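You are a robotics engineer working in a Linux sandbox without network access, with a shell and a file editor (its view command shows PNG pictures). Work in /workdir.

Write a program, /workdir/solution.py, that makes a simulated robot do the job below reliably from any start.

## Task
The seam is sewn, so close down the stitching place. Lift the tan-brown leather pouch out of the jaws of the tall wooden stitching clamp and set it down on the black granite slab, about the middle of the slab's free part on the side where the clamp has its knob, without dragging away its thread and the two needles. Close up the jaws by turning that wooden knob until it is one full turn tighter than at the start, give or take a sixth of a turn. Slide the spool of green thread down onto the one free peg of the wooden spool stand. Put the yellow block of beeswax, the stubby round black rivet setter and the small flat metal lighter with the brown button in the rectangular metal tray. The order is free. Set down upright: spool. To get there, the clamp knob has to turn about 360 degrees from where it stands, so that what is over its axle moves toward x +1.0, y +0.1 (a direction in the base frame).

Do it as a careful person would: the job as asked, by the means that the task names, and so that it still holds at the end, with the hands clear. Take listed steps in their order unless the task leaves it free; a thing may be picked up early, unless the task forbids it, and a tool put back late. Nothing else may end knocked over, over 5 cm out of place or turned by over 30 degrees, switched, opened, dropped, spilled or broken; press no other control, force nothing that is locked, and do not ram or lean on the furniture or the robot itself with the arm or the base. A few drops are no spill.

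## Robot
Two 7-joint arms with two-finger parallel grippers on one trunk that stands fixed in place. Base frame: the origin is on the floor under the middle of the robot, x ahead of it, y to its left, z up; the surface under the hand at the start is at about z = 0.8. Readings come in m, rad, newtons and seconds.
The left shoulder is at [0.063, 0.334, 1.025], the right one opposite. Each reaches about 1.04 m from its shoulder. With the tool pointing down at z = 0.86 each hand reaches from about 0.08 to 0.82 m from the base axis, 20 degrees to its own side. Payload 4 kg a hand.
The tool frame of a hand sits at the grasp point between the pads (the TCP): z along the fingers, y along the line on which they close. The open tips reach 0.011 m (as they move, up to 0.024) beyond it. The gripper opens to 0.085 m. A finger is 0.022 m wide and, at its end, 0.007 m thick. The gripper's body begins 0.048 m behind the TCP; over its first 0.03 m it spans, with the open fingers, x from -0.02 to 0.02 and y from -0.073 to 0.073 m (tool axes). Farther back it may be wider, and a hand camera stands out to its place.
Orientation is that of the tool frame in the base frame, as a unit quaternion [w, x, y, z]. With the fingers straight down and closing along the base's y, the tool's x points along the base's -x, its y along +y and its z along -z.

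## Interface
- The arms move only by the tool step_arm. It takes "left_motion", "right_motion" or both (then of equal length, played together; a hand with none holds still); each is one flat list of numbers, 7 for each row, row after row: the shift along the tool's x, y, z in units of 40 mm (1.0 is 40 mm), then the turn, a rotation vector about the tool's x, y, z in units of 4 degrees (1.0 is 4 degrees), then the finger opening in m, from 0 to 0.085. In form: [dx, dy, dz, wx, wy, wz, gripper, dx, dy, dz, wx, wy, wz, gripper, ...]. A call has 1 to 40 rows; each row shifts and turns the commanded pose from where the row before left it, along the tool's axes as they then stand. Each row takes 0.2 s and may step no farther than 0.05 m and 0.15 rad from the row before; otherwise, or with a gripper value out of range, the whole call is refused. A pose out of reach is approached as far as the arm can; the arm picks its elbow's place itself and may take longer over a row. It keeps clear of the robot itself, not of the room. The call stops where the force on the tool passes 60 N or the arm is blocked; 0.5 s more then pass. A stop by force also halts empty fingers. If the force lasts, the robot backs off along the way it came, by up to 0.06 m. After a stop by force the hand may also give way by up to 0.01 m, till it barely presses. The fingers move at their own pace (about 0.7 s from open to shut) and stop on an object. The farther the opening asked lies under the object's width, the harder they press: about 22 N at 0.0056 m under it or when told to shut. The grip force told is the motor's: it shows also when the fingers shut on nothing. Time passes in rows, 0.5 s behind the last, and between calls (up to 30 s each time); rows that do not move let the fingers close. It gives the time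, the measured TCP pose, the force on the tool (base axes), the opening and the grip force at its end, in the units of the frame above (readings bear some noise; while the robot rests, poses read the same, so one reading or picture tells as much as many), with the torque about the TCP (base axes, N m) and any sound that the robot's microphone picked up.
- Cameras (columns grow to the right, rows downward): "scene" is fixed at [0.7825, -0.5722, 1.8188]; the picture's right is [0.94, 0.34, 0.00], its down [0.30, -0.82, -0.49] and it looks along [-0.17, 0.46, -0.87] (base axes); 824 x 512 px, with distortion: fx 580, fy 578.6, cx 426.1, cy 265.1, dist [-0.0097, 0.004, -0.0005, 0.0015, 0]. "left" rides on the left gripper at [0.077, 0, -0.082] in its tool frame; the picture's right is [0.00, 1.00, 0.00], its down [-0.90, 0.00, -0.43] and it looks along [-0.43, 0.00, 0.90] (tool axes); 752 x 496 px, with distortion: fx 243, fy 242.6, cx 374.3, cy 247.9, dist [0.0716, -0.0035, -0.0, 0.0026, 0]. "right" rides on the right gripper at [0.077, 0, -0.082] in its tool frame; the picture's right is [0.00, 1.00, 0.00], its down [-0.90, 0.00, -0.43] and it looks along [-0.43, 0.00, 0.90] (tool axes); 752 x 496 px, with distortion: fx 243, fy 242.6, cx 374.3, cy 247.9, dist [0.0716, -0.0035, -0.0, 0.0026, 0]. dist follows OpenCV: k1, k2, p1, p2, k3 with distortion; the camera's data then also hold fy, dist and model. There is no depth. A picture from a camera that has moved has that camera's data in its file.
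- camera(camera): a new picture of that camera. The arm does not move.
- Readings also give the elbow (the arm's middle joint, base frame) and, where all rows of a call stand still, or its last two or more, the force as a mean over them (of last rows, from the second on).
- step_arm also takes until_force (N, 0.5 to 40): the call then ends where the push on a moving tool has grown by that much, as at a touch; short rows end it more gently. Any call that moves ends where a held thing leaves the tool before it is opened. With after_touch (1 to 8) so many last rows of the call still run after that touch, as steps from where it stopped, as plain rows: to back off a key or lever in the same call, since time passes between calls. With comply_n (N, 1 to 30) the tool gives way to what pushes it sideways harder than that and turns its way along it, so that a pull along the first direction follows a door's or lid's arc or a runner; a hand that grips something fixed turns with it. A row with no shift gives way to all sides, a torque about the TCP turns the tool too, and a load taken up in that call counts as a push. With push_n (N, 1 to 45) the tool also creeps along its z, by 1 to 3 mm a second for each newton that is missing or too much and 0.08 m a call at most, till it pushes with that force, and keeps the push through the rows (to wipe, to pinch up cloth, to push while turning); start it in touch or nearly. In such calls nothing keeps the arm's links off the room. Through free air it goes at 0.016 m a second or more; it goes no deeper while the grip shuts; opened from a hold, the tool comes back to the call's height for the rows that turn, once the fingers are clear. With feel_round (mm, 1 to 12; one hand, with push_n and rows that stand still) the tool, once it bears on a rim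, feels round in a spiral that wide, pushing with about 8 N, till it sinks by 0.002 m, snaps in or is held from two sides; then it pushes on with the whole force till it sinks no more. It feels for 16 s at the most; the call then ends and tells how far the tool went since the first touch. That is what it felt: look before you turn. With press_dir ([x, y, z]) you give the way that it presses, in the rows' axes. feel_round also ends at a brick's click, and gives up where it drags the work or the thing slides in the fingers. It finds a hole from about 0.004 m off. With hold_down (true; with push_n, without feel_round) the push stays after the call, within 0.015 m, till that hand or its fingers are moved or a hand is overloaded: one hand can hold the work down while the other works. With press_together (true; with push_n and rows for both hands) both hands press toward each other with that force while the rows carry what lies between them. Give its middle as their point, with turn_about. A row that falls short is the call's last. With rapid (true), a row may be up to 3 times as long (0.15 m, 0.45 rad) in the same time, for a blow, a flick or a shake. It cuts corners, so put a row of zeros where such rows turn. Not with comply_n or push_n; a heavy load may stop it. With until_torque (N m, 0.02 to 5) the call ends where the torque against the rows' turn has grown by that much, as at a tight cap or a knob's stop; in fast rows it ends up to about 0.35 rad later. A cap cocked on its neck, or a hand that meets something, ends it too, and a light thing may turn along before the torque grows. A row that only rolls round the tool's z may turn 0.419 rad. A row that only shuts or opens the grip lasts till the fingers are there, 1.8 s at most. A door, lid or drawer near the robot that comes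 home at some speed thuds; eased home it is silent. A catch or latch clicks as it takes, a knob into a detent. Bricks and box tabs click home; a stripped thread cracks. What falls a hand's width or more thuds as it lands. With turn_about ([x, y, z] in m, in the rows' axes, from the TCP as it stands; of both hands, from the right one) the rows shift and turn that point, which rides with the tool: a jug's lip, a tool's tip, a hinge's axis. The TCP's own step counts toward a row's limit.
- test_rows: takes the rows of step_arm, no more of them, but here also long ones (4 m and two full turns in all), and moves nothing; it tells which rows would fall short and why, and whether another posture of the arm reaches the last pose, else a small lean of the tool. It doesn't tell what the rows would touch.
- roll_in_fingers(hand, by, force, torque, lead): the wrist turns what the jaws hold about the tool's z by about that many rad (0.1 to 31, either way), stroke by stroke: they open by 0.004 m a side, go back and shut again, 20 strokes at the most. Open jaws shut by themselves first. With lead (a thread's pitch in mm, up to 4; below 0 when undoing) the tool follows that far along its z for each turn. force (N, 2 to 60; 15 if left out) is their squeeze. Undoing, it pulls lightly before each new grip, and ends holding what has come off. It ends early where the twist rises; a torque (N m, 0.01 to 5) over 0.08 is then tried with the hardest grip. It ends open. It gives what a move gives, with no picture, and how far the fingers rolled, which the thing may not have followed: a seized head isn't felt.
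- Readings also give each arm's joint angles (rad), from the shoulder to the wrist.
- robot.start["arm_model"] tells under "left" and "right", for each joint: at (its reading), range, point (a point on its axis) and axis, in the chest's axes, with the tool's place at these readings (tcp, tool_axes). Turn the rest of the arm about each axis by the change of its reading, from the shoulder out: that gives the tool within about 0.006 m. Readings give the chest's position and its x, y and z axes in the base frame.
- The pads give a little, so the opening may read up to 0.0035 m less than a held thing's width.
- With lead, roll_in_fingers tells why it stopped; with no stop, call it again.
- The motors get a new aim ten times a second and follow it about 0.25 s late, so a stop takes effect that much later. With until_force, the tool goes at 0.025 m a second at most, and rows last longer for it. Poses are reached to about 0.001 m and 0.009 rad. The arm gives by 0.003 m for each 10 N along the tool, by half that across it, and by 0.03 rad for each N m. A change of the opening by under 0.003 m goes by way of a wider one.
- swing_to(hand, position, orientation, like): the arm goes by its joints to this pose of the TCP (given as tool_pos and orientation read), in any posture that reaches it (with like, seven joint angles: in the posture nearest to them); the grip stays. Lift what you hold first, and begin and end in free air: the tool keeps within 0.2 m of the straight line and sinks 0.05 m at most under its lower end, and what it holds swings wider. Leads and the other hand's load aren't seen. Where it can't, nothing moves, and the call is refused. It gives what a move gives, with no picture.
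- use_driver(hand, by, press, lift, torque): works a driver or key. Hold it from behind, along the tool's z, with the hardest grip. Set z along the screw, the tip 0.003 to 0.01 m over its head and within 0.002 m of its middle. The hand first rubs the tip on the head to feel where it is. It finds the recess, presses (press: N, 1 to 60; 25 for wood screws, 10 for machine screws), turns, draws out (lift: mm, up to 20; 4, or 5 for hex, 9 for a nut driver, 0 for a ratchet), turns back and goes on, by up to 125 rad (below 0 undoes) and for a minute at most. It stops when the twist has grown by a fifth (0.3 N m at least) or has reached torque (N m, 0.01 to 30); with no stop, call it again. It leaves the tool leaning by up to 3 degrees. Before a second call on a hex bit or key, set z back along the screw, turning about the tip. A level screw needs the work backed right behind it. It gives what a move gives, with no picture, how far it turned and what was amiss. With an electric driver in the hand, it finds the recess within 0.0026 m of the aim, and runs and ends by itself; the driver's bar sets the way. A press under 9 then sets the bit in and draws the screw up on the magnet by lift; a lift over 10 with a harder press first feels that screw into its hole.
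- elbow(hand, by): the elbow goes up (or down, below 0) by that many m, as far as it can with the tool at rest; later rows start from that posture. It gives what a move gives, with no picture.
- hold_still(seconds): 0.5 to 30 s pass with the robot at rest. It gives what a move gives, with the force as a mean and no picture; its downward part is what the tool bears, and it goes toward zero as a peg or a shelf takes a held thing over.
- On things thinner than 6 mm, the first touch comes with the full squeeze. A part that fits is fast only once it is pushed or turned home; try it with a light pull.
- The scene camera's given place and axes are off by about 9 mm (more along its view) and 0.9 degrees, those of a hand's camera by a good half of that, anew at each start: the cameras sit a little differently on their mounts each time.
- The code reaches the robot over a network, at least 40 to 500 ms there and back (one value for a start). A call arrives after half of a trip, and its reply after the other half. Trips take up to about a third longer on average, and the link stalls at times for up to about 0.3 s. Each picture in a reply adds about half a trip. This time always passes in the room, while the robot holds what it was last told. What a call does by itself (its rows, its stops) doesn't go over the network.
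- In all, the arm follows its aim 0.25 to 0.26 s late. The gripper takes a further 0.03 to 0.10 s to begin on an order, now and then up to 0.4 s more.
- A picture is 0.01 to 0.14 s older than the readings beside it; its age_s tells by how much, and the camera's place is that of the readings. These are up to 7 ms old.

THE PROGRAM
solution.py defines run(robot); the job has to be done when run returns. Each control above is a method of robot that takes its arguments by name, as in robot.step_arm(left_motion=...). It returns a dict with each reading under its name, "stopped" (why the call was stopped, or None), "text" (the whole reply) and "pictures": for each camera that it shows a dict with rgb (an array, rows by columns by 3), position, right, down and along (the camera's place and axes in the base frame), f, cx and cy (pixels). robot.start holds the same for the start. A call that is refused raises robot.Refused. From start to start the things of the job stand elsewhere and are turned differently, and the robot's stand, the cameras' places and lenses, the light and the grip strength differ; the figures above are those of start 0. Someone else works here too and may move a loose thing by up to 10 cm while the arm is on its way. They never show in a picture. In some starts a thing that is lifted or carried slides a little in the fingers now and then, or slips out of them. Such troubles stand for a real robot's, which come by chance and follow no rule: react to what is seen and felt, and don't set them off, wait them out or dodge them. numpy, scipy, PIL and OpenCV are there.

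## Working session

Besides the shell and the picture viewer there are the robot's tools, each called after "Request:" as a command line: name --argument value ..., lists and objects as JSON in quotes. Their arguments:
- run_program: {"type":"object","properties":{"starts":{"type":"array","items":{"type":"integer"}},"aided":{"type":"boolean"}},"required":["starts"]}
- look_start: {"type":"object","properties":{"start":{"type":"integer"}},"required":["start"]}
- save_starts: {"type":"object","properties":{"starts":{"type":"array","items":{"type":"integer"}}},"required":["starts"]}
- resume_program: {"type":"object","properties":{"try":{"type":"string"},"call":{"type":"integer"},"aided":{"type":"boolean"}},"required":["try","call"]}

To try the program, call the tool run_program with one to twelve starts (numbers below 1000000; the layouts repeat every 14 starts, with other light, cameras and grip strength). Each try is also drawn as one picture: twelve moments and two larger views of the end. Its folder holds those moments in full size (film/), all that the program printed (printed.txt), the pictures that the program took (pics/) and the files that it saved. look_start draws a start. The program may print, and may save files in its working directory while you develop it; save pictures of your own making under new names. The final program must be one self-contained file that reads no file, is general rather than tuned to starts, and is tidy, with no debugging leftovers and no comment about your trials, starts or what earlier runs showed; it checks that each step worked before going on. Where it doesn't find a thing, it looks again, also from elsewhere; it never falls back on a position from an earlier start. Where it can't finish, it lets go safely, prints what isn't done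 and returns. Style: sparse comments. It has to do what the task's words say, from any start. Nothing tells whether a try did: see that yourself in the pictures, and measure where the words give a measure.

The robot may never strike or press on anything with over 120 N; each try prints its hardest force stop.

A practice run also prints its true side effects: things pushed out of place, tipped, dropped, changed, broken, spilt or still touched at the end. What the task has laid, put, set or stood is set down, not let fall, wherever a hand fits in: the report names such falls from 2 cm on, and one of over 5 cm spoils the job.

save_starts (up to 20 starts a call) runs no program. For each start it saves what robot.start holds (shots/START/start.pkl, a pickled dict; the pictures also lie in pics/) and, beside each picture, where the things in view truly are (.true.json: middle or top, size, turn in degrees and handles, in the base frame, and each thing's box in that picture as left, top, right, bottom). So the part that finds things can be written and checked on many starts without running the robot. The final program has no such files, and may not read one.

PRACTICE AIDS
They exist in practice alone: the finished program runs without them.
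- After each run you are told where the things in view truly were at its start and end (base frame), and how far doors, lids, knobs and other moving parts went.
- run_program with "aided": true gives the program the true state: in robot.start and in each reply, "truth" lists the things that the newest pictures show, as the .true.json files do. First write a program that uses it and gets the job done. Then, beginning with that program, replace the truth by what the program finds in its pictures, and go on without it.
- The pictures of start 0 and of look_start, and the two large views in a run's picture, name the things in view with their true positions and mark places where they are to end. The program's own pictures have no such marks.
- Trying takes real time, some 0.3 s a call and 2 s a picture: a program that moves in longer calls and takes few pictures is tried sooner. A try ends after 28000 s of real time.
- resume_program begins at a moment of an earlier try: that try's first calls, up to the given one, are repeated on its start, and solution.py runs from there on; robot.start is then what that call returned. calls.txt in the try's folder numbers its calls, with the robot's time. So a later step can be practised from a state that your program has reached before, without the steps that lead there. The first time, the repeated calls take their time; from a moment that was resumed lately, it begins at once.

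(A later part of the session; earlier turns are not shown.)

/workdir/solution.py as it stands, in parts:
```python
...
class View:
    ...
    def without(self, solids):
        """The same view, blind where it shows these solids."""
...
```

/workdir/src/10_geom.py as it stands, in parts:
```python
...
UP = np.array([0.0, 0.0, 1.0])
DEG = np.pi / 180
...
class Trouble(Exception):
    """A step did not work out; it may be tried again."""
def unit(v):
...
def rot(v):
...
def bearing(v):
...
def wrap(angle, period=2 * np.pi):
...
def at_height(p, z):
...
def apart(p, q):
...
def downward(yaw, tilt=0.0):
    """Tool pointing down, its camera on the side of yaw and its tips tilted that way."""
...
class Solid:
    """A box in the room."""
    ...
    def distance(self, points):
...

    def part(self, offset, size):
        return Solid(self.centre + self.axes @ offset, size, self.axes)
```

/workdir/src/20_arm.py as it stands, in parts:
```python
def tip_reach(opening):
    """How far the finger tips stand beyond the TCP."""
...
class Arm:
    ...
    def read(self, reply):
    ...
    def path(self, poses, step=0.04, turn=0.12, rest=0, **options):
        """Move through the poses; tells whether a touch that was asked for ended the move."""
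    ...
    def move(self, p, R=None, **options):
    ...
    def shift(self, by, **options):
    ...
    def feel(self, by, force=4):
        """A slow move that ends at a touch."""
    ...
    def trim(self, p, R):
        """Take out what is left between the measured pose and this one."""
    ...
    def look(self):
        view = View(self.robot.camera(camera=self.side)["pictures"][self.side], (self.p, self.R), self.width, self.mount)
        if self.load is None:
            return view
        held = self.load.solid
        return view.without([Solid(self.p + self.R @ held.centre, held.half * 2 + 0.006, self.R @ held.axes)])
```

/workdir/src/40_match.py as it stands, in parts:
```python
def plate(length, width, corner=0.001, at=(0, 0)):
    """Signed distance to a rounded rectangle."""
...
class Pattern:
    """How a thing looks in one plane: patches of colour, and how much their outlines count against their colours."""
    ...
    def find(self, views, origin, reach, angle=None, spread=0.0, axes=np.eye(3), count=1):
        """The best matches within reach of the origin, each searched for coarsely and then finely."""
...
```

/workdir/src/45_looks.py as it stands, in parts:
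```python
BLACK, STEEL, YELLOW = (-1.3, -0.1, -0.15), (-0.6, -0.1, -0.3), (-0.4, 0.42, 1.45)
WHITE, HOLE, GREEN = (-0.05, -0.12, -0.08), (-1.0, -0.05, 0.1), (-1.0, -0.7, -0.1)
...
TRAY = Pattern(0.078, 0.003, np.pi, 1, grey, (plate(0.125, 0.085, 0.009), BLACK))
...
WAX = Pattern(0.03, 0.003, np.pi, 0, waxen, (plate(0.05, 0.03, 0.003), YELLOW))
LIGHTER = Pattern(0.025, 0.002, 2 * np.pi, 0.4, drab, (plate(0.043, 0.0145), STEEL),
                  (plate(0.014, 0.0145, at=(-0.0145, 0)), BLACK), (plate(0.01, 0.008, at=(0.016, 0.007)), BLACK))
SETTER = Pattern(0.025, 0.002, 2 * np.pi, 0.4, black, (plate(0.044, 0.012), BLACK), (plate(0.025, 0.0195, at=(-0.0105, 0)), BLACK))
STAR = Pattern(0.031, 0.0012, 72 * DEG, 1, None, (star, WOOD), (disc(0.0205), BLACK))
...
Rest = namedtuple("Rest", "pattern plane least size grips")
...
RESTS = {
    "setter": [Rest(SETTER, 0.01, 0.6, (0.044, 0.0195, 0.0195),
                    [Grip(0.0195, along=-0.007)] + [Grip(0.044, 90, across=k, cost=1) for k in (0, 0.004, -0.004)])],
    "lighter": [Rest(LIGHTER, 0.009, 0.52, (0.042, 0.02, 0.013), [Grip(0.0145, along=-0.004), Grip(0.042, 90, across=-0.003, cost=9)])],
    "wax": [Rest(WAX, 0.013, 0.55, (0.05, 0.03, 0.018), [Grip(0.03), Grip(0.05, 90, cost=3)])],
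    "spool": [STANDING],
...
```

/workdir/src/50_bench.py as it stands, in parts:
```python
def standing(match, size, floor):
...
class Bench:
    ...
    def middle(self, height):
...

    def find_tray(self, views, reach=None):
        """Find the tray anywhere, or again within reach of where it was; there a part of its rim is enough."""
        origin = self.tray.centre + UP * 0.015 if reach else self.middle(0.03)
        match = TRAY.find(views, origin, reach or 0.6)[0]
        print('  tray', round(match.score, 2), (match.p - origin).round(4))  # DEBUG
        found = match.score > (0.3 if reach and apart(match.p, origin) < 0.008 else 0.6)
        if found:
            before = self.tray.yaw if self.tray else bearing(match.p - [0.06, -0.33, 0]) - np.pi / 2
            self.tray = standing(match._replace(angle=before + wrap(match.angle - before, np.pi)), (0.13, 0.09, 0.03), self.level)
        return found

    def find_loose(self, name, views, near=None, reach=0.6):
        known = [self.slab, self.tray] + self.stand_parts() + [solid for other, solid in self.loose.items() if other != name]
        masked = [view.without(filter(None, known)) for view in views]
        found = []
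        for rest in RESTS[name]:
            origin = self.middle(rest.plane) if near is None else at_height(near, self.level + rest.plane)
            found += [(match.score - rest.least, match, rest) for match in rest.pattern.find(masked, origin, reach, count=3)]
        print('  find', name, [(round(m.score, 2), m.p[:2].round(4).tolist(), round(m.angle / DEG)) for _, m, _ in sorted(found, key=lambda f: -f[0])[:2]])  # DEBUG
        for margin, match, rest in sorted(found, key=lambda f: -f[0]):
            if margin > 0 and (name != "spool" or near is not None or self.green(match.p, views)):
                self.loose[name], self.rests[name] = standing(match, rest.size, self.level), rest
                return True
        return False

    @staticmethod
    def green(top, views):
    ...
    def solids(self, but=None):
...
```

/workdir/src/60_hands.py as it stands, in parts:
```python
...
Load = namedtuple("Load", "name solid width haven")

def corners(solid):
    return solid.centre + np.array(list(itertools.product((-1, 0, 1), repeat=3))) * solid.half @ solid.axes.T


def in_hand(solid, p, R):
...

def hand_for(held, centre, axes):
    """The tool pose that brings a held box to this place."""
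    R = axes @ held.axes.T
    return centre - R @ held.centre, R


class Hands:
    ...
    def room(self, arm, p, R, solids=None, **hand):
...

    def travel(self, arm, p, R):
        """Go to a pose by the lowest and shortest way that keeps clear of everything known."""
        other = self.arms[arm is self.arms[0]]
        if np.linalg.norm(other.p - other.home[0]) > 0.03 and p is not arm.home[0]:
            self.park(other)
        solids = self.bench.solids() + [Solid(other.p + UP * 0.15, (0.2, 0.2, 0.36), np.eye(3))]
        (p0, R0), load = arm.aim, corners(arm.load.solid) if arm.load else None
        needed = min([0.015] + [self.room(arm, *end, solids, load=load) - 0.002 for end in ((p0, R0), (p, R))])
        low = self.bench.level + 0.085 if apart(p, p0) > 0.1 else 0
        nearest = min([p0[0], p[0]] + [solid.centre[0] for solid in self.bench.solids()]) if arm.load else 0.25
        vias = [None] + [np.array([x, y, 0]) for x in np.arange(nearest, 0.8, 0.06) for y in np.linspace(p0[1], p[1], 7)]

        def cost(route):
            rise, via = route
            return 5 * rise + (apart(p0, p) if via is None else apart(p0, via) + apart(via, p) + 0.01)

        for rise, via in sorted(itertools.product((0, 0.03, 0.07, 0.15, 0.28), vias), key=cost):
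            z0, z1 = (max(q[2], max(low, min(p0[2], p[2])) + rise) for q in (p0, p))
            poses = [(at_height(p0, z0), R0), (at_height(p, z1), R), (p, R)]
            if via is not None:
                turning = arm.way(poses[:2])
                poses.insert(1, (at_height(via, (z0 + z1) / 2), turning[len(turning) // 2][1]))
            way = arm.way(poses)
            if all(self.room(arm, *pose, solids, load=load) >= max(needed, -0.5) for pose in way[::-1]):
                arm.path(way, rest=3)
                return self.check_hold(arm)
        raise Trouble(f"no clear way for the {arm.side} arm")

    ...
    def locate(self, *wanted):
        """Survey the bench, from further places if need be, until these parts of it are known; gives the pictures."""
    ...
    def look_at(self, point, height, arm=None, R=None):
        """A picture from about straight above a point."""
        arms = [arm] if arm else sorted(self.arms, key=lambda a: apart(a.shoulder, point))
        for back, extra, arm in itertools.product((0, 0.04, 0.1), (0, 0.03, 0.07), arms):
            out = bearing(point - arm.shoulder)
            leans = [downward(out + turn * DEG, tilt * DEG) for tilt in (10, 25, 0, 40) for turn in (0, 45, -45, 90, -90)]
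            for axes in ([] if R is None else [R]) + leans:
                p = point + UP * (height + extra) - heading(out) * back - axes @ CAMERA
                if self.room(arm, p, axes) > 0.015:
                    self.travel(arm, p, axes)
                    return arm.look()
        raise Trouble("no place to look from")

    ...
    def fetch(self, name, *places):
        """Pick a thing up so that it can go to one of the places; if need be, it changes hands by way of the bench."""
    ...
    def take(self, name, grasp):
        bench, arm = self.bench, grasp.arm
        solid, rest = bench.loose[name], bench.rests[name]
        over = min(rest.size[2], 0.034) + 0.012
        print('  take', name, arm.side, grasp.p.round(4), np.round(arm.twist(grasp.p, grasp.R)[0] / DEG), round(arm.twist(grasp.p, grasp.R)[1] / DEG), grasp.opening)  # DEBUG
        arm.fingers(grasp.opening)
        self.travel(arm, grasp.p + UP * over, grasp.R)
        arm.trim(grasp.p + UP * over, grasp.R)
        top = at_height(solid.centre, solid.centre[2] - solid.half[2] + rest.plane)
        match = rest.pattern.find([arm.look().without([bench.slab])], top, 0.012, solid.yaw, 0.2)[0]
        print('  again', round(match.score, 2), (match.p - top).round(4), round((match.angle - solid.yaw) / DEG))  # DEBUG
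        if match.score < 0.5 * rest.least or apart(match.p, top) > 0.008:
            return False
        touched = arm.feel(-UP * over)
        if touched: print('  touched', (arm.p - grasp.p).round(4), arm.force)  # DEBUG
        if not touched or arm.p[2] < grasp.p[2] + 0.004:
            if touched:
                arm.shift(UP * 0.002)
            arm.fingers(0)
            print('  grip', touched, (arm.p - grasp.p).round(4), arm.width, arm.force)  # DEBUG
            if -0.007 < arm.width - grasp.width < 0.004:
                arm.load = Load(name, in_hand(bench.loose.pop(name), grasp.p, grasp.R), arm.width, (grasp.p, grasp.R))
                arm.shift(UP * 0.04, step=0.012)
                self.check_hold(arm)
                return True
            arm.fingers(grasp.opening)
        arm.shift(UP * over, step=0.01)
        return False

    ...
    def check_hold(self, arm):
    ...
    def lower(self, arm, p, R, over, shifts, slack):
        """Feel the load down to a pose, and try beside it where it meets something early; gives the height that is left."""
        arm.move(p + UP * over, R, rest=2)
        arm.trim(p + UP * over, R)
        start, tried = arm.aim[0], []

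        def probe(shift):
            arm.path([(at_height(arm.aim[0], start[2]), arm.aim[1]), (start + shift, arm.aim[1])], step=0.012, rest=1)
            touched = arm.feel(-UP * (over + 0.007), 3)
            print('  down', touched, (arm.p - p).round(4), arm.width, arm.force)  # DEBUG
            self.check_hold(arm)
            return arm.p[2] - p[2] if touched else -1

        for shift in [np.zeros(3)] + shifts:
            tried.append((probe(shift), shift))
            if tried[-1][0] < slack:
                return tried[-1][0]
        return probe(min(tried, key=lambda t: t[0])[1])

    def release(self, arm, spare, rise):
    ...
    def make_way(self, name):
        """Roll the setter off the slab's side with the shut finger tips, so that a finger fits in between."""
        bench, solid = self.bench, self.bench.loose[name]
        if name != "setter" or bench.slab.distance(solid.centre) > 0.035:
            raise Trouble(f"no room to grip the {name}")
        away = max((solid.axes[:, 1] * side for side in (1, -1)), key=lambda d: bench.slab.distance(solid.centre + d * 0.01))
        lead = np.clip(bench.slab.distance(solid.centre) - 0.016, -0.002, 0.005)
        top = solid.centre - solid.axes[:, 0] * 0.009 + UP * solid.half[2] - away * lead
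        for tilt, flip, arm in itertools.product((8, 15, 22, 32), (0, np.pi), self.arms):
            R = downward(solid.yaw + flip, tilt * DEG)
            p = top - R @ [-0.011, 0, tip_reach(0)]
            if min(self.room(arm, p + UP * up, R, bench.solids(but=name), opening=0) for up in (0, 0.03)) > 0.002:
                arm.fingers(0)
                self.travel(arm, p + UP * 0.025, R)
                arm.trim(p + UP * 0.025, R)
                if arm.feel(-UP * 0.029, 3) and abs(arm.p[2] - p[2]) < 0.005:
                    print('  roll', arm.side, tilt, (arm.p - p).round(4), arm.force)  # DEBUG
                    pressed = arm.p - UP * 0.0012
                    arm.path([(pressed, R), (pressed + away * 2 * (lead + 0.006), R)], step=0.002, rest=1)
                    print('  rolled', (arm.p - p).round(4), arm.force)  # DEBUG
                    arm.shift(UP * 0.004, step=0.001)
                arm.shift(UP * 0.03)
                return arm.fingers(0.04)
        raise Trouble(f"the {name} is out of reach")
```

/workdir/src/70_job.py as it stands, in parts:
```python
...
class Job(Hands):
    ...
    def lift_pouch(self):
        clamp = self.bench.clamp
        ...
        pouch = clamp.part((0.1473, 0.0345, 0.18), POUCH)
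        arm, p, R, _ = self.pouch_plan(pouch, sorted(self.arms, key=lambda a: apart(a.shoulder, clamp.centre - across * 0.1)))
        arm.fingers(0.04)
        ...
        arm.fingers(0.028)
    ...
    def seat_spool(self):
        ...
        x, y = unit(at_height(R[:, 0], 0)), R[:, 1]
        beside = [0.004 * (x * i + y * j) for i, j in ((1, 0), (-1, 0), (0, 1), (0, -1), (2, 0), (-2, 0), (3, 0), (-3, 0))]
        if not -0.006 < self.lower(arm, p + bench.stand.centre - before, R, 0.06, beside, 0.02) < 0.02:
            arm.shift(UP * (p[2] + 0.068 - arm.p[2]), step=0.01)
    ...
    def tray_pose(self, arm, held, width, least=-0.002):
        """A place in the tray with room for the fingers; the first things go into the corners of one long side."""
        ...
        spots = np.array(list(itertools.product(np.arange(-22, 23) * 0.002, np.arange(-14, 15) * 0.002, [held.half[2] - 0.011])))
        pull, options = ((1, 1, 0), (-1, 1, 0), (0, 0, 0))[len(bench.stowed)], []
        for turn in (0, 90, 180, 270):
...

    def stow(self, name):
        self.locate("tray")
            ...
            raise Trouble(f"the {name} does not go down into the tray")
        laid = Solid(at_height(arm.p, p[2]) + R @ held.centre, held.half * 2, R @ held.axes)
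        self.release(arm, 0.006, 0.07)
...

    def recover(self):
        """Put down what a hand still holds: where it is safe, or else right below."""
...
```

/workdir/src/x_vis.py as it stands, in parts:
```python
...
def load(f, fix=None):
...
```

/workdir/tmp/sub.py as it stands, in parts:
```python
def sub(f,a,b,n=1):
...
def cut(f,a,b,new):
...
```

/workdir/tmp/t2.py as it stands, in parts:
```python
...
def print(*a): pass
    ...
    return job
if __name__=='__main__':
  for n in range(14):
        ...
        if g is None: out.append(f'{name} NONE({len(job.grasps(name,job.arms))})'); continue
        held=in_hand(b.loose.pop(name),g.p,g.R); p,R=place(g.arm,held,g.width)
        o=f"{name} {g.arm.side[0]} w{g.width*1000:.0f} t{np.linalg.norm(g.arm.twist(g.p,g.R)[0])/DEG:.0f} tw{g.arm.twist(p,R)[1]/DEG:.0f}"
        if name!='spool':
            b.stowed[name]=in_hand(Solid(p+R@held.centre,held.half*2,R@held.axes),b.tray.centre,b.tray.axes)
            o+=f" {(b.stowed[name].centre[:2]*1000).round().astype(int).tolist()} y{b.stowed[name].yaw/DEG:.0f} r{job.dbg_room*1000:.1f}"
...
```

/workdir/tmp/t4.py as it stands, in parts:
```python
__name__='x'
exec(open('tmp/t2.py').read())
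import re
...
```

View /workdir/start0/pics/000_scene.png

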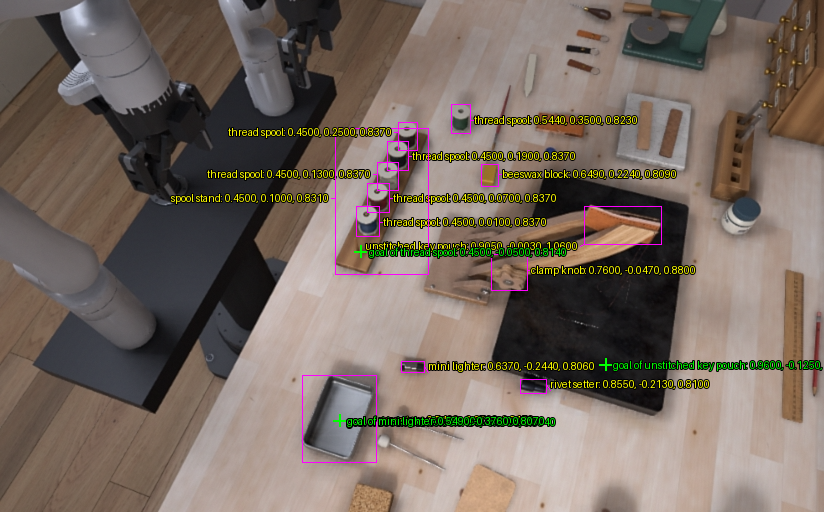

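```bash
cd /workdir && cat runs/010_start34/dbg.txt | cut -c1-190; ls runs/010_start34; cat runs/010_start34/calls.txt | tail -3; cat tmp/t5.py
```

```text
  tray 0.92 [-0.2159 -0.1607  0.    ]
  find setter [(0.76, [0.7551, 0.0869], 4), (0.48, [0.4634, -0.1387], 20)]
  find lighter [(0.61, [0.4636, -0.1417], 13), (0.41, [0.202, 0.4305], -91)]
  find wax [(0.82, [0.5881, 0.5507], 13), (0.25, [0.5665, 0.5456], 14)]
  find spool [(0.66, [0.4527, 0.6702], 0), (0.2, [1.1141, -0.2704], 0)]
level 0.8001710955537908 knob [0.6587 0.2536 0.8802] 3.2 peg [0.3504 0.2486 0.8142] tray [ 0.3341 -0.0607  0.8152]
## lay the pouch on the slab
  pouch plan left 45 42 0
    [pic 10 left]
  face [-0.4   1.02  1.4 ]
    [pic 11 left]
  seam 0.95 [0.0009 0.0008 0.    ]
  pouch plan left 45 42 0
  pouch grip 0.0034 [ 0.2 -0.2 -0.2]
  pouch down True [-0.0014  0.0005  0.0042] 0.0034
    [pic 12 left]
## turn the knob
    [pic 13 right]
  star 0.7 [ 0.0011 -0.     -0.0013] -36.3 0 [-0.   1.3 -0.8  1.2 -1.1  0.6  2.4] 1.1351
  stroke 0.0685 0.0685 False [ 0.9 -0.4  2. ] [ 0.3  1.4 -0.4  0.7 -1.   1.   1.3]
    [pic 14 right]
  star 0.7 [ 0.0001 -0.     -0.0001] -4.4 0 [ 0.   1.3 -0.8  1.2 -1.1  0.6  2.4] 1.1264
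  stroke 0.0675 0.0675 False [0.8 1.5 0. ] [ 0.3  1.4 -0.5  0.8 -1.   1.   1.3]
    [pic 15 right]
  star 0.72 [-0.0001 -0.     -0.    ] 27.3 40 [ 0.   1.3 -0.8  1.2 -1.1  0.6  2.4] 1.1325
  stroke 0.0675 0.0675 False [ 2.7 -2.8 -0.1] [ 0.3  1.4 -0.5  0.8 -1.   1.   1.3]
    [pic 16 right]
  star 0.71 [-0.0004  0.      0.0004] -14.3 80 [ 0.   1.3 -0.7  1.2 -1.2  0.6  2.4] 1.1329
  stroke 0.0661 0.0661 False [-1.1 -1.2  1.6] [ 0.3  1.4 -0.4  0.7 -1.   1.   1.3]
    [pic 17 right]
  star 0.67 [0.0001 0.     0.0007] 18.0 122 [ 0.   1.3 -0.7  1.2 -1.2  0.6  2.4] 1.132
  stroke 0.0666 0.0666 False [ 1.4 -0.8  0.3] [ 0.3  1.4 -0.4  0.7 -1.   1.   1.3]
    [pic 18 right]
  star 0.73 [-0.0005 -0.      0.0012] -22.4 162 [ 0.   1.3 -0.8  1.2 -1.1  0.6  2.4] 1.1282
  stroke 0.0676 0.0676 False [ 3.8 -1.6  2.3] [ 0.3  1.4 -0.4  0.7 -1.   1.   1.3]
    [pic 19 right]
  star 0.7 [-0.     -0.      0.0012] 11.5 202 [ 0.   1.3 -0.8  1.2 -1.1  0.6  2.4] 1.1298
  stroke 0.0672 0.0672 False [ 5.6  2.6 -0.8] [ 0.3  1.4 -0.5  0.7 -1.   1.   1.3]
    [pic 20 right]
  star 0.73 [-0.0003 -0.      0.0014] -30.1 240 [ 0.   1.3 -0.8  1.2 -1.1  0.6  2.4] 1.132
  stroke 0.0675 0.0675 False [-3.2  2.8  0.1] [ 0.3  1.4 -0.5  0.7 -1.   1.   1.3]
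    [pic 21 right]
  star 0.72 [-0.0003  0.      0.0023] 1.9 282 [ 0.   1.3 -0.7  1.2 -1.1  0.6  2.4] 1.1301
  stroke 0.0636 0.062 False [-2.5 -2.5  2.9] [ 0.3  1.4 -0.4  0.7 -1.   1.   1.3]
    [pic 22 right]
  star 0.72 [-0.0004 -0.      0.0023] -35.2 322 [ 0.   1.3 -0.8  1.2 -1.1  0.6  2.4] 1.1267
## put the spool on its peg
    [pic 23 left]
  find spool [(0.75, [0.4534, 0.6707], 0), (0.11, [0.5387, 0.626], 0)]
  take spool left [0.4534 0.6707 0.8355] [ 0. -0.  0.] 4 0.057
    [pic 24 left]
  again 0.66 [0.0002 0.     0.    ] 0
  grip False [-0.0002  0.0003 -0.0002] 0.0397 [ 0.7 -0.7 -0.4]
    [pic 25 left]
  stand [0.0005 0.0009 0.    ] [0.3509 0.2495 0.8142] 50
  down True [-0.0007  0.0005 -0.0004] 0.0397 [-0.5  0.5  0.5]
    [pic 26 left]
  seated 0.77 [-0.0007  0.0003  0.    ]
## put the wax in the tray
    [pic 27 left]
  find wax [(0.9, [0.5891, 0.5518], 12), (0.27, [0.5656, 0.5476], 11)]
  take wax left [0.5891 0.5518 0.826 ] [ 0. -0.  0.] -11 0.046
    [pic 28 left]
  again 0.78 [0.0016 0.0001 0.    ] 0
  grip False [ 0.0008  0.0008 -0.0005] 0.0299 [-0.1  0.3  0.9]
    [pic 29 left]
  tray 0.49 [0.0044 0.002  0.    ]
  spot [ 0.028  0.012 -0.002] 0.004 90 tray [ 0.3385 -0.0587  0.8152] -55.7
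  down True [0.0007 0.0003 0.0256] 0.0299 [ 0.  -0.4  1.1]
  down True [-0.0043 -0.0019 -0.0004] 0.0299 [0.3 0.2 1.1]
    [pic 30 left]
  tray 1.03 [-0.0042 -0.0022  0.    ]
  in tray True [ 0.3343 -0.061   0.8152] wax [(0.72, [0.028, 0.012]), (0.27, [0.029, 0.033])]
## put the lighter in the tray
    [pic 31 right]
  find lighter [(0.55, [0.4631, -0.1355], -174), (0.37, [0.4514, -0.1599], -79)]
  take lighter right [ 0.4671 -0.135   0.8266] [ 0. -0.  0.] -20 0.0305
    [pic 32 right]
  again 0.34 [-0.0009  0.0026  0.    ] 8
  grip False [0.0012 0.001  0.0006] 0.0187 [-0.2 -0.5  0.2]
    [pic 33 right]
  find lighter [(0.59, [0.4625, -0.1295], -182), (0.32, [0.4441, -0.151], -103)]
  take lighter right [ 0.4665 -0.1296  0.8266] [ 0. -0.  0.] -29 0.0305
    [pic 34 right]
  again 0.36 [-0.      0.0039  0.    ] 6
  grip False [0.0008 0.0006 0.0001] 0.0187 [ 0.4 -0.4  0.6]
    [pic 35 right]
  find lighter [(0.57, [0.4629, -0.1237], 171), (0.37, [0.4467, -0.144], -91)]
  take lighter right [ 0.4669 -0.1243  0.8266] [ 0. -0.  0.] -36 0.0305
    [pic 36 right]
  again 0.38 [0.0002 0.0036 0.    ] 6
  grip False [-0.0036  0.0004 -0.0006] 0.015 [-0.1  0.7 -0.9]
    [pic 37 right]
  tray 0.38 [0.0012 0.0003 0.    ]
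  spot [-0.036  0.016 -0.004] 0.0035 90 tray [ 0.3354 -0.0607  0.8152] -57.2
  down True [ 0.     -0.0011  0.0256] 0.015 [-0.2  0.2  1.1]
  down True [-0.0063 -0.0082 -0.0001] 0.015 [0.4 0.6 1.2]
    [pic 38 right]
  tray 1.02 [-0.0019 -0.0011  0.    ]
  in tray True [ 0.3336 -0.0618  0.8152] wax [(0.73, [0.028, 0.012]), (0.26, [0.029, 0.033])]
  in tray True [ 0.3336 -0.0618  0.8152] lighter [(0.65, [-0.031, 0.013]), (0.49, [-0.043, -0.041])]
## put the setter in the tray
    [pic 39 left]
  find setter [(0.75, [0.7556, 0.0868], 5), (0.36, [0.7343, 0.0844], 186)]
    [pic 40 left]
  find setter [(0.75, [0.7552, 0.0887], 5), (0.35, [0.734, 0.0869], 184)]
  roll left 22 [ 0.0009  0.0003 -0.0002] [-0.8 -0.1  1.1]
  rolled [ 0.0021 -0.0079 -0.0008] [-1.4  0.3  3. ]
    [pic 41 left]
  find setter [(0.75, [0.7563, 0.0854], 5), (0.37, [0.7351, 0.0836], -176)]
  roll left 8 [ 0.0002 -0.0002 -0.0006] [-0.6  0.4 -0.2]
  rolled [-0.     -0.0139 -0.0018] [0.8 0.5 0.6]
    [pic 42 left]
  find setter [(0.77, [0.7559, 0.0795], 5), (0.38, [0.7346, 0.0772], 186)]
  take setter left [0.7556 0.0825 0.8273] [-22.  -2.   0.] -75 0.05499999999999999
    [pic 43 left]
  again 0.74 [-0.0004 -0.      0.    ] 0
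  grip False [-0.0005  0.0019  0.0006] 0.0439 [ 0.4 -0.4  2.8]
    [pic 44 left]
  tray 0.47 [0.0002 0.0011 0.    ]
  spot [-0.008 -0.    -0.001] 0.0047 0 tray [ 0.3338 -0.0607  0.8152] -57.6
  down True [ 0.0022 -0.0012  0.0029] 0.0439 [ 0.  -0.1 -0.1]
    [pic 45 left]
  tray 0.8 [-0.0001 -0.001   0.    ]
  in tray True [ 0.3337 -0.0617  0.8152] wax [(0.69, [0.027, 0.013]), (0.2, [0.026, -0.008])]
  in tray True [ 0.3337 -0.0617  0.8152] lighter [(0.6, [-0.032, 0.013]), (0.43, [0.043, -0.038])]
  in tray True [ 0.3337 -0.0617  0.8152] setter [(0.71, [-0.006, 0.002]), (0.53, [0.043, -0.038])]
calls.txt
dbg.txt
film
film.png
looks.pkl
pics
printed.txt
solution.py
281 529.9 s step_arm
282 529.9 s camera
283 536.6 s step_arm
exec(open('tmp/lib.py').read())
import re
cases=[]
TT={}
for n,r in enumerate(RUNS):
    d,V=data(r); TT[n]=d['T']; c,y=d['T']['lighter']; cases.append((f'e{n}',[V['lighter']],c,y+np.pi/2)); cases.append((f's{n}',d['survey'],c,y+np.pi/2))
for run in sorted(glob.glob('runs/010*')):
    run=run[5:]; s=int(run.split('start')[1]); txt=open(f'runs/{run}/dbg.txt').read(); sec=txt[txt.index('## put the lighter'):]
    i=int(re.search(r'pic (\d+)',sec)[1]); L=looks(run); c,y=TT[s%14]['lighter']
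    cases+= [(f'l{s}',[L[i]],c,y+np.pi/2),(f'a{s}',[L[i+1]],c,y+np.pi/2),(f's{s}',L[:10],c,y+np.pi/2)]
pickle.dump(cases,open('tmp/lighter.pkl','wb'))
ims=[]
for k,vs,c,y in cases:
    if k[0]=='s': continue
    t=slice_(vs,at_height(c,0.811),heading(y),heading(y+np.pi/2),(-0.035,0.035),(-0.025,0.025),0.0003)
    im=show(t,(-0.035,0.035),(-0.025,0.025),0.0003); cv2.putText(im,k,(2,12),0,0.45,(255,255,0)); ims.append(im)
save('tmp/a.png',grid(ims,6))
```

```bash
cd /workdir && cat > tmp/t6.py <<'E'
exec(open('tmp/lib.py').read())
cases=[c for c in pickle.load(open('tmp/lighter.pkl','rb')) if c[0] not in('l28','a28','l39','a39')]
def ev(name,P,plane,sv=False):
    rows=[]
    for k,vs,c,y in cases:
        if (k[0]=='s')!=sv: continue
        o=at_height(c,0.8+plane)
        m=P.find(vs,o+[0.003,-0.004,0],0.04 if not sv else 0.1,count=3)
        f=P.find(vs,o,0.008,y+np.pi,0.2)[0]
        e=(m[0].p-o)@rot(UP*y)
        rows.append((k,m[0].score,m[1].score,f.score,e[0]*1e3,e[1]*1e3,wrap(m[0].angle-y)/DEG))
    a=np.array([r[1:] for r in rows])
    print(name,'score min/mean %.2f %.2f rival %.2f flipmargin min/mean %.2f %.2f'%(a[:,0].min(),a[:,0].mean(),a[:,1].max(),(a[:,0]-a[:,2]).min(),(a[:,0]-a[:,2]).mean()),'err mean',a[:,3:].mean(0).round(1),'sd',a[:,3:].std(0).round(1),'max',abs(a[:,3:]).max(0).round(1),[r[0] for r in rows if abs(r[6])>20],flush=True)
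    return rows
def mk(grain,outline,steel=STEEL,hood=None,btn=BLACK):
    ps=[(plate(0.041,0.0145),steel),(plate(0.013,0.0145,at=(-0.014,0)),BLACK)]
    if hood: ps.append((plate(0.007,0.009,at=(0.017,-0.003)),hood))
    ps.append((plate(0.008,0.009,at=(0.0167,0.0065)),btn))
    return Pattern(0.025,grain,2*np.pi,outline,drab,*ps)
if __name__=='__main__':
  ev('old',LIGHTER,0.009)
  for grain in (0.002,0.0013):
    for outline in (0.4,0.7,1):
        ev(f'g{grain} o{outline}',mk(grain,outline),0.011)
E
timeout 570 python tmp/t6.py
```

```text
old score min/mean 0.41 0.66 rival 0.54 flipmargin min/mean 0.00 0.19 err mean [0.1 0.3 6.5] sd [ 0.6  1.5 33.1] max [  1.3   6.5 172. ] ['l34']
g0.002 o0.4 score min/mean 0.43 0.66 rival 0.53 flipmargin min/mean -0.00 0.20 err mean [-0.5  0.4  6.8] sd [ 0.9  1.5 33.5] max [  3.4   6.3 174.3] ['l34']
g0.002 o0.7 score min/mean 0.39 0.67 rival 0.48 flipmargin min/mean 0.00 0.24 err mean [-0.   0.4  6.5] sd [ 1.   1.4 32.8] max [  3.9   5.5 170.6] ['a34']
g0.002 o1 score min/mean 0.39 0.69 rival 0.46 flipmargin min/mean 0.08 0.27 err mean [0.  0.4 6.5] sd [ 1.   1.4 32.7] max [  4.    5.5 170.2] ['a34']
g0.0013 o0.4 score min/mean 0.38 0.61 rival 0.48 flipmargin min/mean 0.07 0.24 err mean [-0.4  0.3 -0. ] sd [0.7 0.9 0.5] max [1.6 3.8 1.4] []
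g0.0013 o0.7 score min/mean 0.42 0.64 rival 0.45 flipmargin min/mean 0.07 0.27 err mean [-0.2  0.3  0. ] sd [0.7 0.9 0.5] max [1.3 3.9 1.2] []
g0.0013 o1 score min/mean 0.46 0.68 rival 0.43 flipmargin min/mean 0.08 0.28 err mean [-0.1  0.3 -0. ] sd [0.7 0.9 0.5] max [1.4 3.9 1.4] []
```

```bash
cd /workdir && python tmp/t5.py
```

```text
(no output)
```

View /workdir/tmp/a.png

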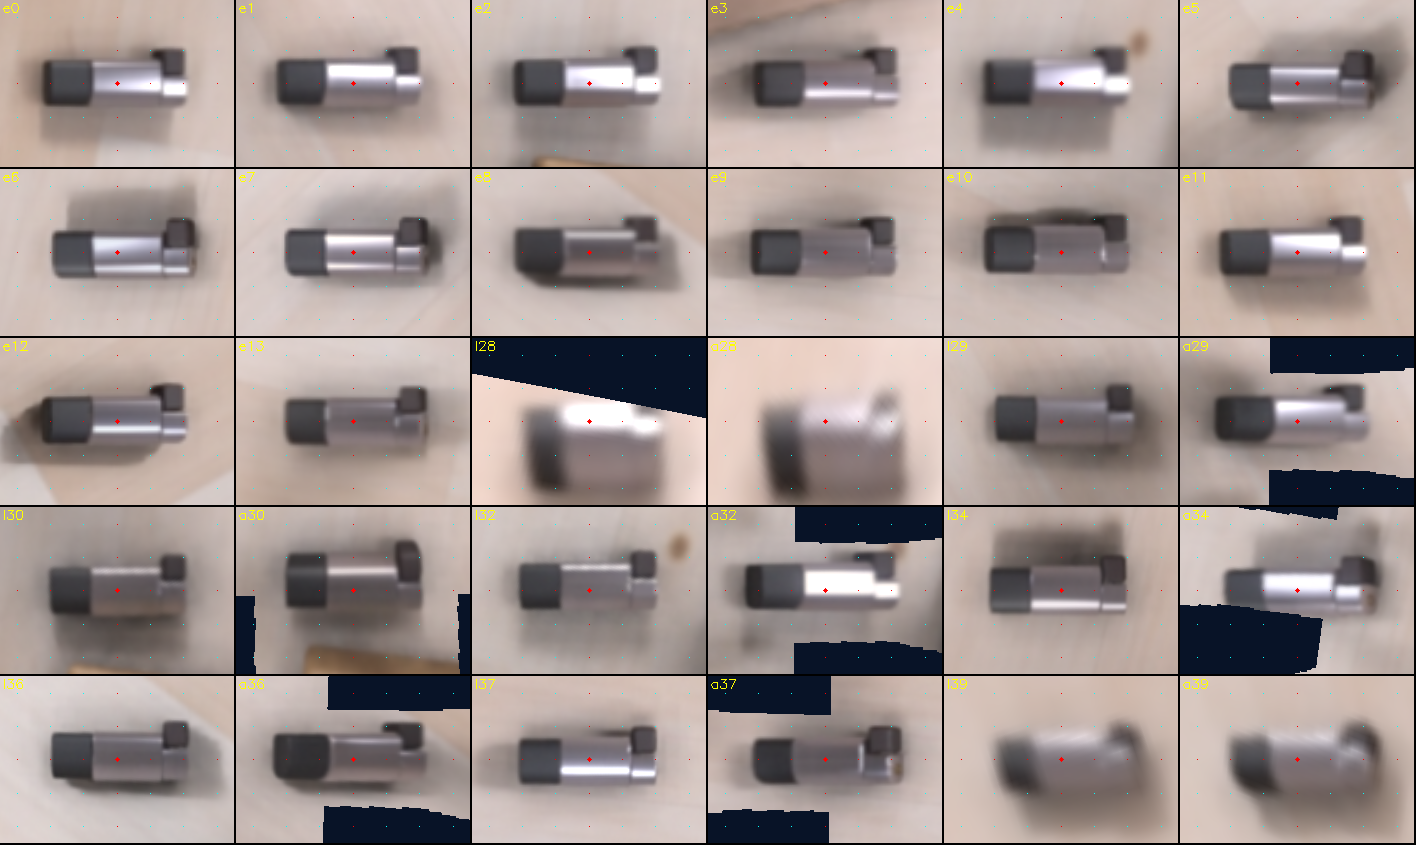

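```bash
cd /workdir && cat > tmp/t7.py <<'E'
__name__='x'
exec(open('tmp/t6.py').read())
cases=[c for c in cases if c[0]!='a34']
for grain in (0.0015,0.0012):
  for outline in (0.5,0.8):
    for steel in (STEEL,(-0.25,-0.1,-0.3)):
        P=mk(grain,outline,steel)
        r=ev(f'g{grain} o{outline} s{steel[0]}',P,0.011)
        print('   low',sorted([(round(x[1],2),x[0]) for x in r])[:3])
for grain in (0.002,0.0015):
  for outline in (0.5,0.8):
    r=ev(f'SURVEY g{grain} o{outline}',mk(grain,outline,(-0.4,-0.1,-0.3)),0.011,True)
E
timeout 570 python tmp/t7.py
```

```text
g0.0015 o0.5 s-0.6 score min/mean 0.49 0.65 rival 0.49 flipmargin min/mean 0.15 0.25 err mean [-0.3  0.3  0. ] sd [0.7 0.9 0.5] max [1.5 3.8 1.3] []
   low [(0.49, 'a32'), (0.52, 'a29'), (0.56, 'e5')]
g0.0015 o0.5 s-0.25 score min/mean 0.53 0.68 rival 0.51 flipmargin min/mean 0.20 0.29 err mean [-0.3  0.3 -0. ] sd [0.7 0.9 0.6] max [1.4 3.8 1.1] []
   low [(0.53, 'a32'), (0.55, 'a29'), (0.6, 'a36')]
g0.0015 o0.8 s-0.6 score min/mean 0.57 0.68 rival 0.45 flipmargin min/mean 0.17 0.28 err mean [-0.1  0.3  0. ] sd [0.7 0.9 0.5] max [1.2 3.9 1.1] []
   low [(0.57, 'a29'), (0.58, 'a32'), (0.59, 'a36')]
g0.0015 o0.8 s-0.25 score min/mean 0.57 0.70 rival 0.46 flipmargin min/mean 0.19 0.32 err mean [-0.2  0.3 -0. ] sd [0.6 0.9 0.5] max [1.2 3.9 1. ] []
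   low [(0.57, 'a29'), (0.59, 'a32'), (0.6, 'a36')]
g0.0012 o0.5 s-0.6 score min/mean 0.48 0.62 rival 0.47 flipmargin min/mean 0.14 0.26 err mean [-0.3  0.3 -0. ] sd [0.7 0.9 0.5] max [1.5 3.8 1.4] []
   low [(0.48, 'a29'), (0.49, 'a32'), (0.52, 'e5')]
g0.0012 o0.5 s-0.25 score min/mean 0.51 0.65 rival 0.48 flipmargin min/mean 0.18 0.31 err mean [-0.3  0.3 -0.1] sd [0.7 0.9 0.5] max [1.4 3.7 1.1] []
   low [(0.51, 'a29'), (0.51, 'a32'), (0.56, 'a36')]
g0.0012 o0.8 s-0.6 score min/mean 0.54 0.66 rival 0.44 flipmargin min/mean 0.18 0.28 err mean [-0.1  0.3 -0. ] sd [0.7 0.9 0.5] max [1.2 3.9 1.2] []
   low [(0.54, 'a29'), (0.57, 'a32'), (0.57, 'a36')]
g0.0012 o0.8 s-0.25 score min/mean 0.55 0.68 rival 0.45 flipmargin min/mean 0.20 0.32 err mean [-0.1  0.3 -0.1] sd [0.7 0.9 0.5] max [1.2 3.9 1.1] []
   low [(0.55, 'a29'), (0.58, 'a36'), (0.59, 'a32')]
SURVEY g0.002 o0.5 score min/mean 0.62 0.67 rival 0.50 flipmargin min/mean 0.09 0.22 err mean [ 0.   0.2 -0.1] sd [0.7 0.8 1.7] max [1.6 1.8 2.9] []
SURVEY g0.002 o0.8 score min/mean 0.57 0.63 rival 0.43 flipmargin min/mean 0.12 0.23 err mean [ 0.   0.2 -0.3] sd [0.7 0.8 1.5] max [1.6 1.8 2.8] []
SURVEY g0.0015 o0.5 score min/mean 0.55 0.61 rival 0.46 flipmargin min/mean 0.09 0.23 err mean [ 0.1  0.2 -0.1] sd [0.7 0.8 1.6] max [1.6 1.9 2.8] []
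SURVEY g0.0015 o0.8 score min/mean 0.51 0.57 rival 0.41 flipmargin min/mean 0.11 0.23 err mean [ 0.   0.2 -0.3] sd [0.7 0.8 1.4] max [1.5 1.8 2.8] []
```

```bash
cd /workdir && cat > tmp/e.py <<'E'
exec(open('tmp/sub.py').read())
cut('45_looks.py','LIGHTER = ','SETTER = ','''LIGHTER = Pattern(0.025, 0.0017, 2 * np.pi, 0.7, drab, (plate(0.041, 0.0145), STEEL),
                  (plate(0.013, 0.0145, at=(-0.014, 0)), BLACK), (plate(0.008, 0.009, at=(0.0167, 0.0065)), BLACK))
''')
sub('45_looks.py','(-0.6, -0.1, -0.3), (-0.4, 0.42','(-0.3, -0.1, -0.3), (-0.4, 0.42')
sub('45_looks.py','Rest(LIGHTER, 0.009, 0.52,','Rest(LIGHTER, 0.011, 0.5,')
# held box from the measured pose
sub('60_hands.py','''                arm.load = Load(name, in_hand(bench.loose.pop(name), grasp.p, grasp.R), arm.width, (grasp.p, grasp.R))
''','''                p = arm.p + grasp.R[:, 1] * ((grasp.p - arm.p) @ grasp.R[:, 1])
                arm.load = Load(name, in_hand(bench.loose.pop(name), p, grasp.R), arm.width, (p, grasp.R))
                bench.stowed.pop(name, None)
''')
cut('60_hands.py','        arm.move(p + UP * over, R, rest=2)\n        arm.trim(p + UP * over, R)\n        start, tried','        for shift in [np.zeros(3)] + shifts','''        tried = []

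        def probe(shift):
            start = p + shift + UP * over
            arm.path([(at_height(arm.aim[0], max(start[2], arm.aim[0][2])), arm.aim[1]), (start, R)], step=0.012, rest=2)
            arm.trim(start, R)
            touched = arm.feel(-UP * (over + 0.007), 3)
            print('  down', touched, (arm.p - p).round(4), arm.width, arm.force)  # DEBUG
            self.check_hold(arm)
            return arm.p[2] - p[2] if touched else -1

''')
sub('60_hands.py','''        for tilt, flip, arm in itertools.product((8, 15, 22, 32), (0, np.pi), self.arms):
            R = downward(solid.yaw + flip, tilt * DEG)
            p = top - R @ [-0.011, 0, tip_reach(0)]
            if min(self.room(arm, p + UP * up, R, bench.solids(but=name), opening=0) for up in (0, 0.03)) > 0.002:''',
'''        for tilt, flip, arm in itertools.product((8, 15, 22, 32), (0, np.pi), self.nearest(top)):
            R = downward(solid.yaw + flip, tilt * DEG)
            p = top - R @ [-0.011, 0, tip_reach(0)]
            if min(self.room(arm, p + UP * up, R, bench.solids(but=name), opening=0) for up in (0, 0.03, 0.065)) > 0.002:''')
sub('60_hands.py','''    def travel(self, arm, p, R):''','''    def nearest(self, point):
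        return sorted(self.arms, key=lambda arm: apart(arm.shoulder, point))

    def travel(self, arm, p, R):''')
sub('60_hands.py','''        arms = [arm] if arm else sorted(self.arms, key=lambda a: apart(a.shoulder, point))
''','''        arms = [arm] if arm else self.nearest(point)
''')
sub('70_job.py','sorted(self.arms, key=lambda a: apart(a.shoulder, clamp.centre - across * 0.1))','self.nearest(clamp.centre - across * 0.1)')
sub('70_job.py','''beside = [0.004 * (x * i + y * j)''','''beside = [0.0035 * (x * i + y * j)''')
sub('70_job.py','R, 0.06, beside, 0.02)','R, 0.056, beside, 0.02)')
cut('70_job.py','    def stow(self, name):','    def recover','''    def see_tray(self, arm=None, R=None):
        """Look into the tray, from higher up if it has been moved."""
        for height in (0.16, 0.3):
            before = self.bench.tray.centre
            view = self.look_at(before, height, arm, R)
            if self.bench.find_tray([view], 0.12):
                return view if height < 0.2 and apart(before, self.bench.tray.centre) < 0.02 else self.see_tray(arm, R)
        self.bench.tray = None
        raise Trouble("the tray is not where it was")

    def stow(self, name):
        self.locate("tray")
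        bench = self.bench
        if name not in bench.loose or bench.tray.distance(bench.loose[name].centre) < 0.02:
            if bench.find_stowed(name, self.see_tray()):
                return
        arm = self.fetch(name, functools.partial(self.tray_pose, least=0.002), self.tray_pose)
        held = arm.load.solid
        self.see_tray(arm, self.tray_pose(arm, held, arm.load.width)[1])
        pose = self.tray_pose(arm, held, arm.load.width)
        if pose is None:
            raise Trouble(f"no place for the {name} in the tray")
        p, R = pose
        print('  spot', ((p + R @ held.centre - bench.tray.centre) @ bench.tray.axes).round(3), round(self.dbg_room, 4), round(wrap(bearing(R[:, 0]) - bench.tray.yaw) / DEG), 'tray', bench.tray.centre.round(4), round(bench.tray.yaw / DEG, 1))  # DEBUG
        self.travel(arm, p + UP * 0.045, R)
        x = unit(at_height(R[:, 0], 0))
        x *= np.sign(x @ (bench.tray.centre - p - R @ held.centre))
        if not -0.006 < self.lower(arm, p, R, 0.04, [x * 0.004, R[:, 1] * 0.004, R[:, 1] * -0.004, x * 0.01], 0.008) < 0.016:
            arm.shift(UP * 0.025)
            raise Trouble(f"the {name} does not go down into the tray")
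        laid = Solid(at_height(arm.p, p[2]) + R @ held.centre, held.half * 2, R @ held.axes)
        self.release(arm, 0.006, 0.06)
        bench.stowed[name] = in_hand(laid, bench.tray.centre, bench.tray.axes)
        if not bench.find_stowed(name, self.see_tray(arm, R)):
            raise Trouble(f"the {name} is not seen in the tray")

''')
sub('70_job.py','((1, 1, 0), (-1, 1, 0), (0, 0, 0))[len(bench.stowed)]','((1, 1, 0), (-1, 1, 0), (0, 0, 0))[min(len(bench.stowed), 2)]')
cut('50_bench.py','    def find_tray','    def find_loose','''    def find_tray(self, views, reach=None):
        """Find the tray anywhere, or again within reach of where it was."""
        origin = self.tray.centre + UP * 0.015 if reach else self.middle(0.03)
        match = TRAY.find(views, origin, reach or 0.6)[0]
        print('  tray', round(match.score, 2), (match.p - origin).round(4))  # DEBUG
        found = match.score > (0.4 if reach and apart(match.p, origin) < 0.008 else 0.6)
        if found:
            before = self.tray.yaw if self.tray else bearing(match.p - [0.06, -0.33, 0]) - np.pi / 2
            self.tray = standing(match._replace(angle=before + wrap(match.angle - before, np.pi)), (0.13, 0.09, 0.03), self.level)
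        return found

    def find_stowed(self, name, view):
        """Tells whether a thing is seen inside the tray, and notes where it lies there."""
        tray, floor = self.tray, self.level + 0.004
        for rest in RESTS[name]:
            for match in rest.pattern.find([view], at_height(tray.centre, floor + rest.plane), 0.055, count=3):
                solid = standing(match, rest.size, floor).seen_from(tray.centre, tray.axes)
                others = [other.distance(solid.centre) for key, other in self.stowed.items() if key != name]
                print('  in tray', name, round(match.score, 2), solid.centre[:2].round(3))  # DEBUG
                if match.score > rest.least and (abs(solid.centre[:2]) < tray.half[:2] - 0.009).all() and min(others, default=1) > 0:
                    self.stowed[name] = solid
                    self.loose.pop(name, None)
                    return True
        return False

''')
sub('10_geom.py','''    def part(self, offset, size):
        return Solid(self.centre + self.axes @ offset, size, self.axes)
''','''    def part(self, offset, size):
        return Solid(self.centre + self.axes @ offset, size, self.axes)

    def corners(self):
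        return self.centre + np.array(list(itertools.product((-1, 0, 1), repeat=3))) * self.half @ self.axes.T

    def seen_from(self, p, R):
        """The same box in the frame at this pose."""
        return Solid((self.centre - p) @ R, self.half * 2, R.T @ self.axes)

    def carried_by(self, p, R):
        """Where a box that is given in the frame at this pose is in the room."""
        return Solid(p + R @ self.centre, self.half * 2, R @ self.axes)
''')
cut('60_hands.py','def corners(solid):','def hand_for','')
import re
for f in ('60_hands.py','70_job.py'):
    s=open('src/'+f).read()
    s=re.sub(r'(?<![\w.])corners\(([\w.]+)\)',r'\1.corners()',s)
    s=re.sub(r'in_hand\((bench\.loose\.pop\(name\)|\w+), ',r'\1.seen_from(',s)
    open('src/'+f,'w').write(s)
sub('70_job.py','laid = Solid(at_height(arm.p, p[2]) + R @ held.centre, held.half * 2, R @ held.axes)','laid = held.carried_by(at_height(arm.p, p[2]), R)')
sub('20_arm.py','''        held = self.load.solid
        return view.without([Solid(self.p + self.R @ held.centre, held.half * 2 + 0.006, self.R @ held.axes)])''','''        held = self.load.solid.carried_by(self.p, self.R)
        return view.without([held.part(np.zeros(3), held.half * 2 + 0.006)])''')
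sub('tmp/t2.py',"held=in_hand(b.loose.pop(name),g.p,g.R)","held=b.loose.pop(name).seen_from(g.p,g.R)")
sub('tmp/t2.py',"in_hand(Solid(p+R@held.centre,held.half*2,R@held.axes),b.tray.centre,b.tray.axes)","held.carried_by(p,R).seen_from(b.tray.centre,b.tray.axes)")
E
python tmp/e.py && grep -n "seen_from\|corners\|in_hand" src/[1-9]*.py && ./build.sh && python -m pyflakes solution.py 2>&1 | head
```

```text
src/10_geom.py:93:    def corners(self):
src/10_geom.py:96:    def seen_from(self, p, R):
src/30_view.py:30:                corners = self.project(tool[0] + (part * [1, side, 1]) @ tool[1].T)
src/30_view.py:31:                cv2.fillConvexPoly(self.clear, cv2.convexHull(corners.astype(np.int32)), 0)
src/50_bench.py:85:                solid = standing(match, rest.size, floor).seen_from(tray.centre, tray.axes)
src/60_hands.py:38:        (p0, R0), load = arm.aim, arm.load.solid.corners() if arm.load else None
src/60_hands.py:145:        return next((g for place in places for g in grasps if place(g.arm, solid.seen_from(g.p, g.R), g.width)), None)
src/60_hands.py:232:                arm.load = Load(name, bench.loose.pop(name).seen_from(p, grasp.R), arm.width, (p, grasp.R))
src/70_job.py:33:            down = hand_for(pouch.seen_from(p, R), goal + axes[:, 1] * 0.016 + leant[:, 2] * pouch.half[2], leant)
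src/70_job.py:79:        arm.load = Load("pouch", pouch.seen_from(p, R), arm.width, (p, R))
src/70_job.py:195:        """A place in the tray with room for the fingers; the first things go into the corners of one long side."""
src/70_job.py:198:        points = np.r_[spheres[spheres[:, 3] == 0, :3], held.corners()]
src/70_job.py:248:        bench.stowed[name] = laid.seen_from(bench.tray.centre, bench.tray.axes)
1309 solution.py
python3.13: No module named pyflakes
```

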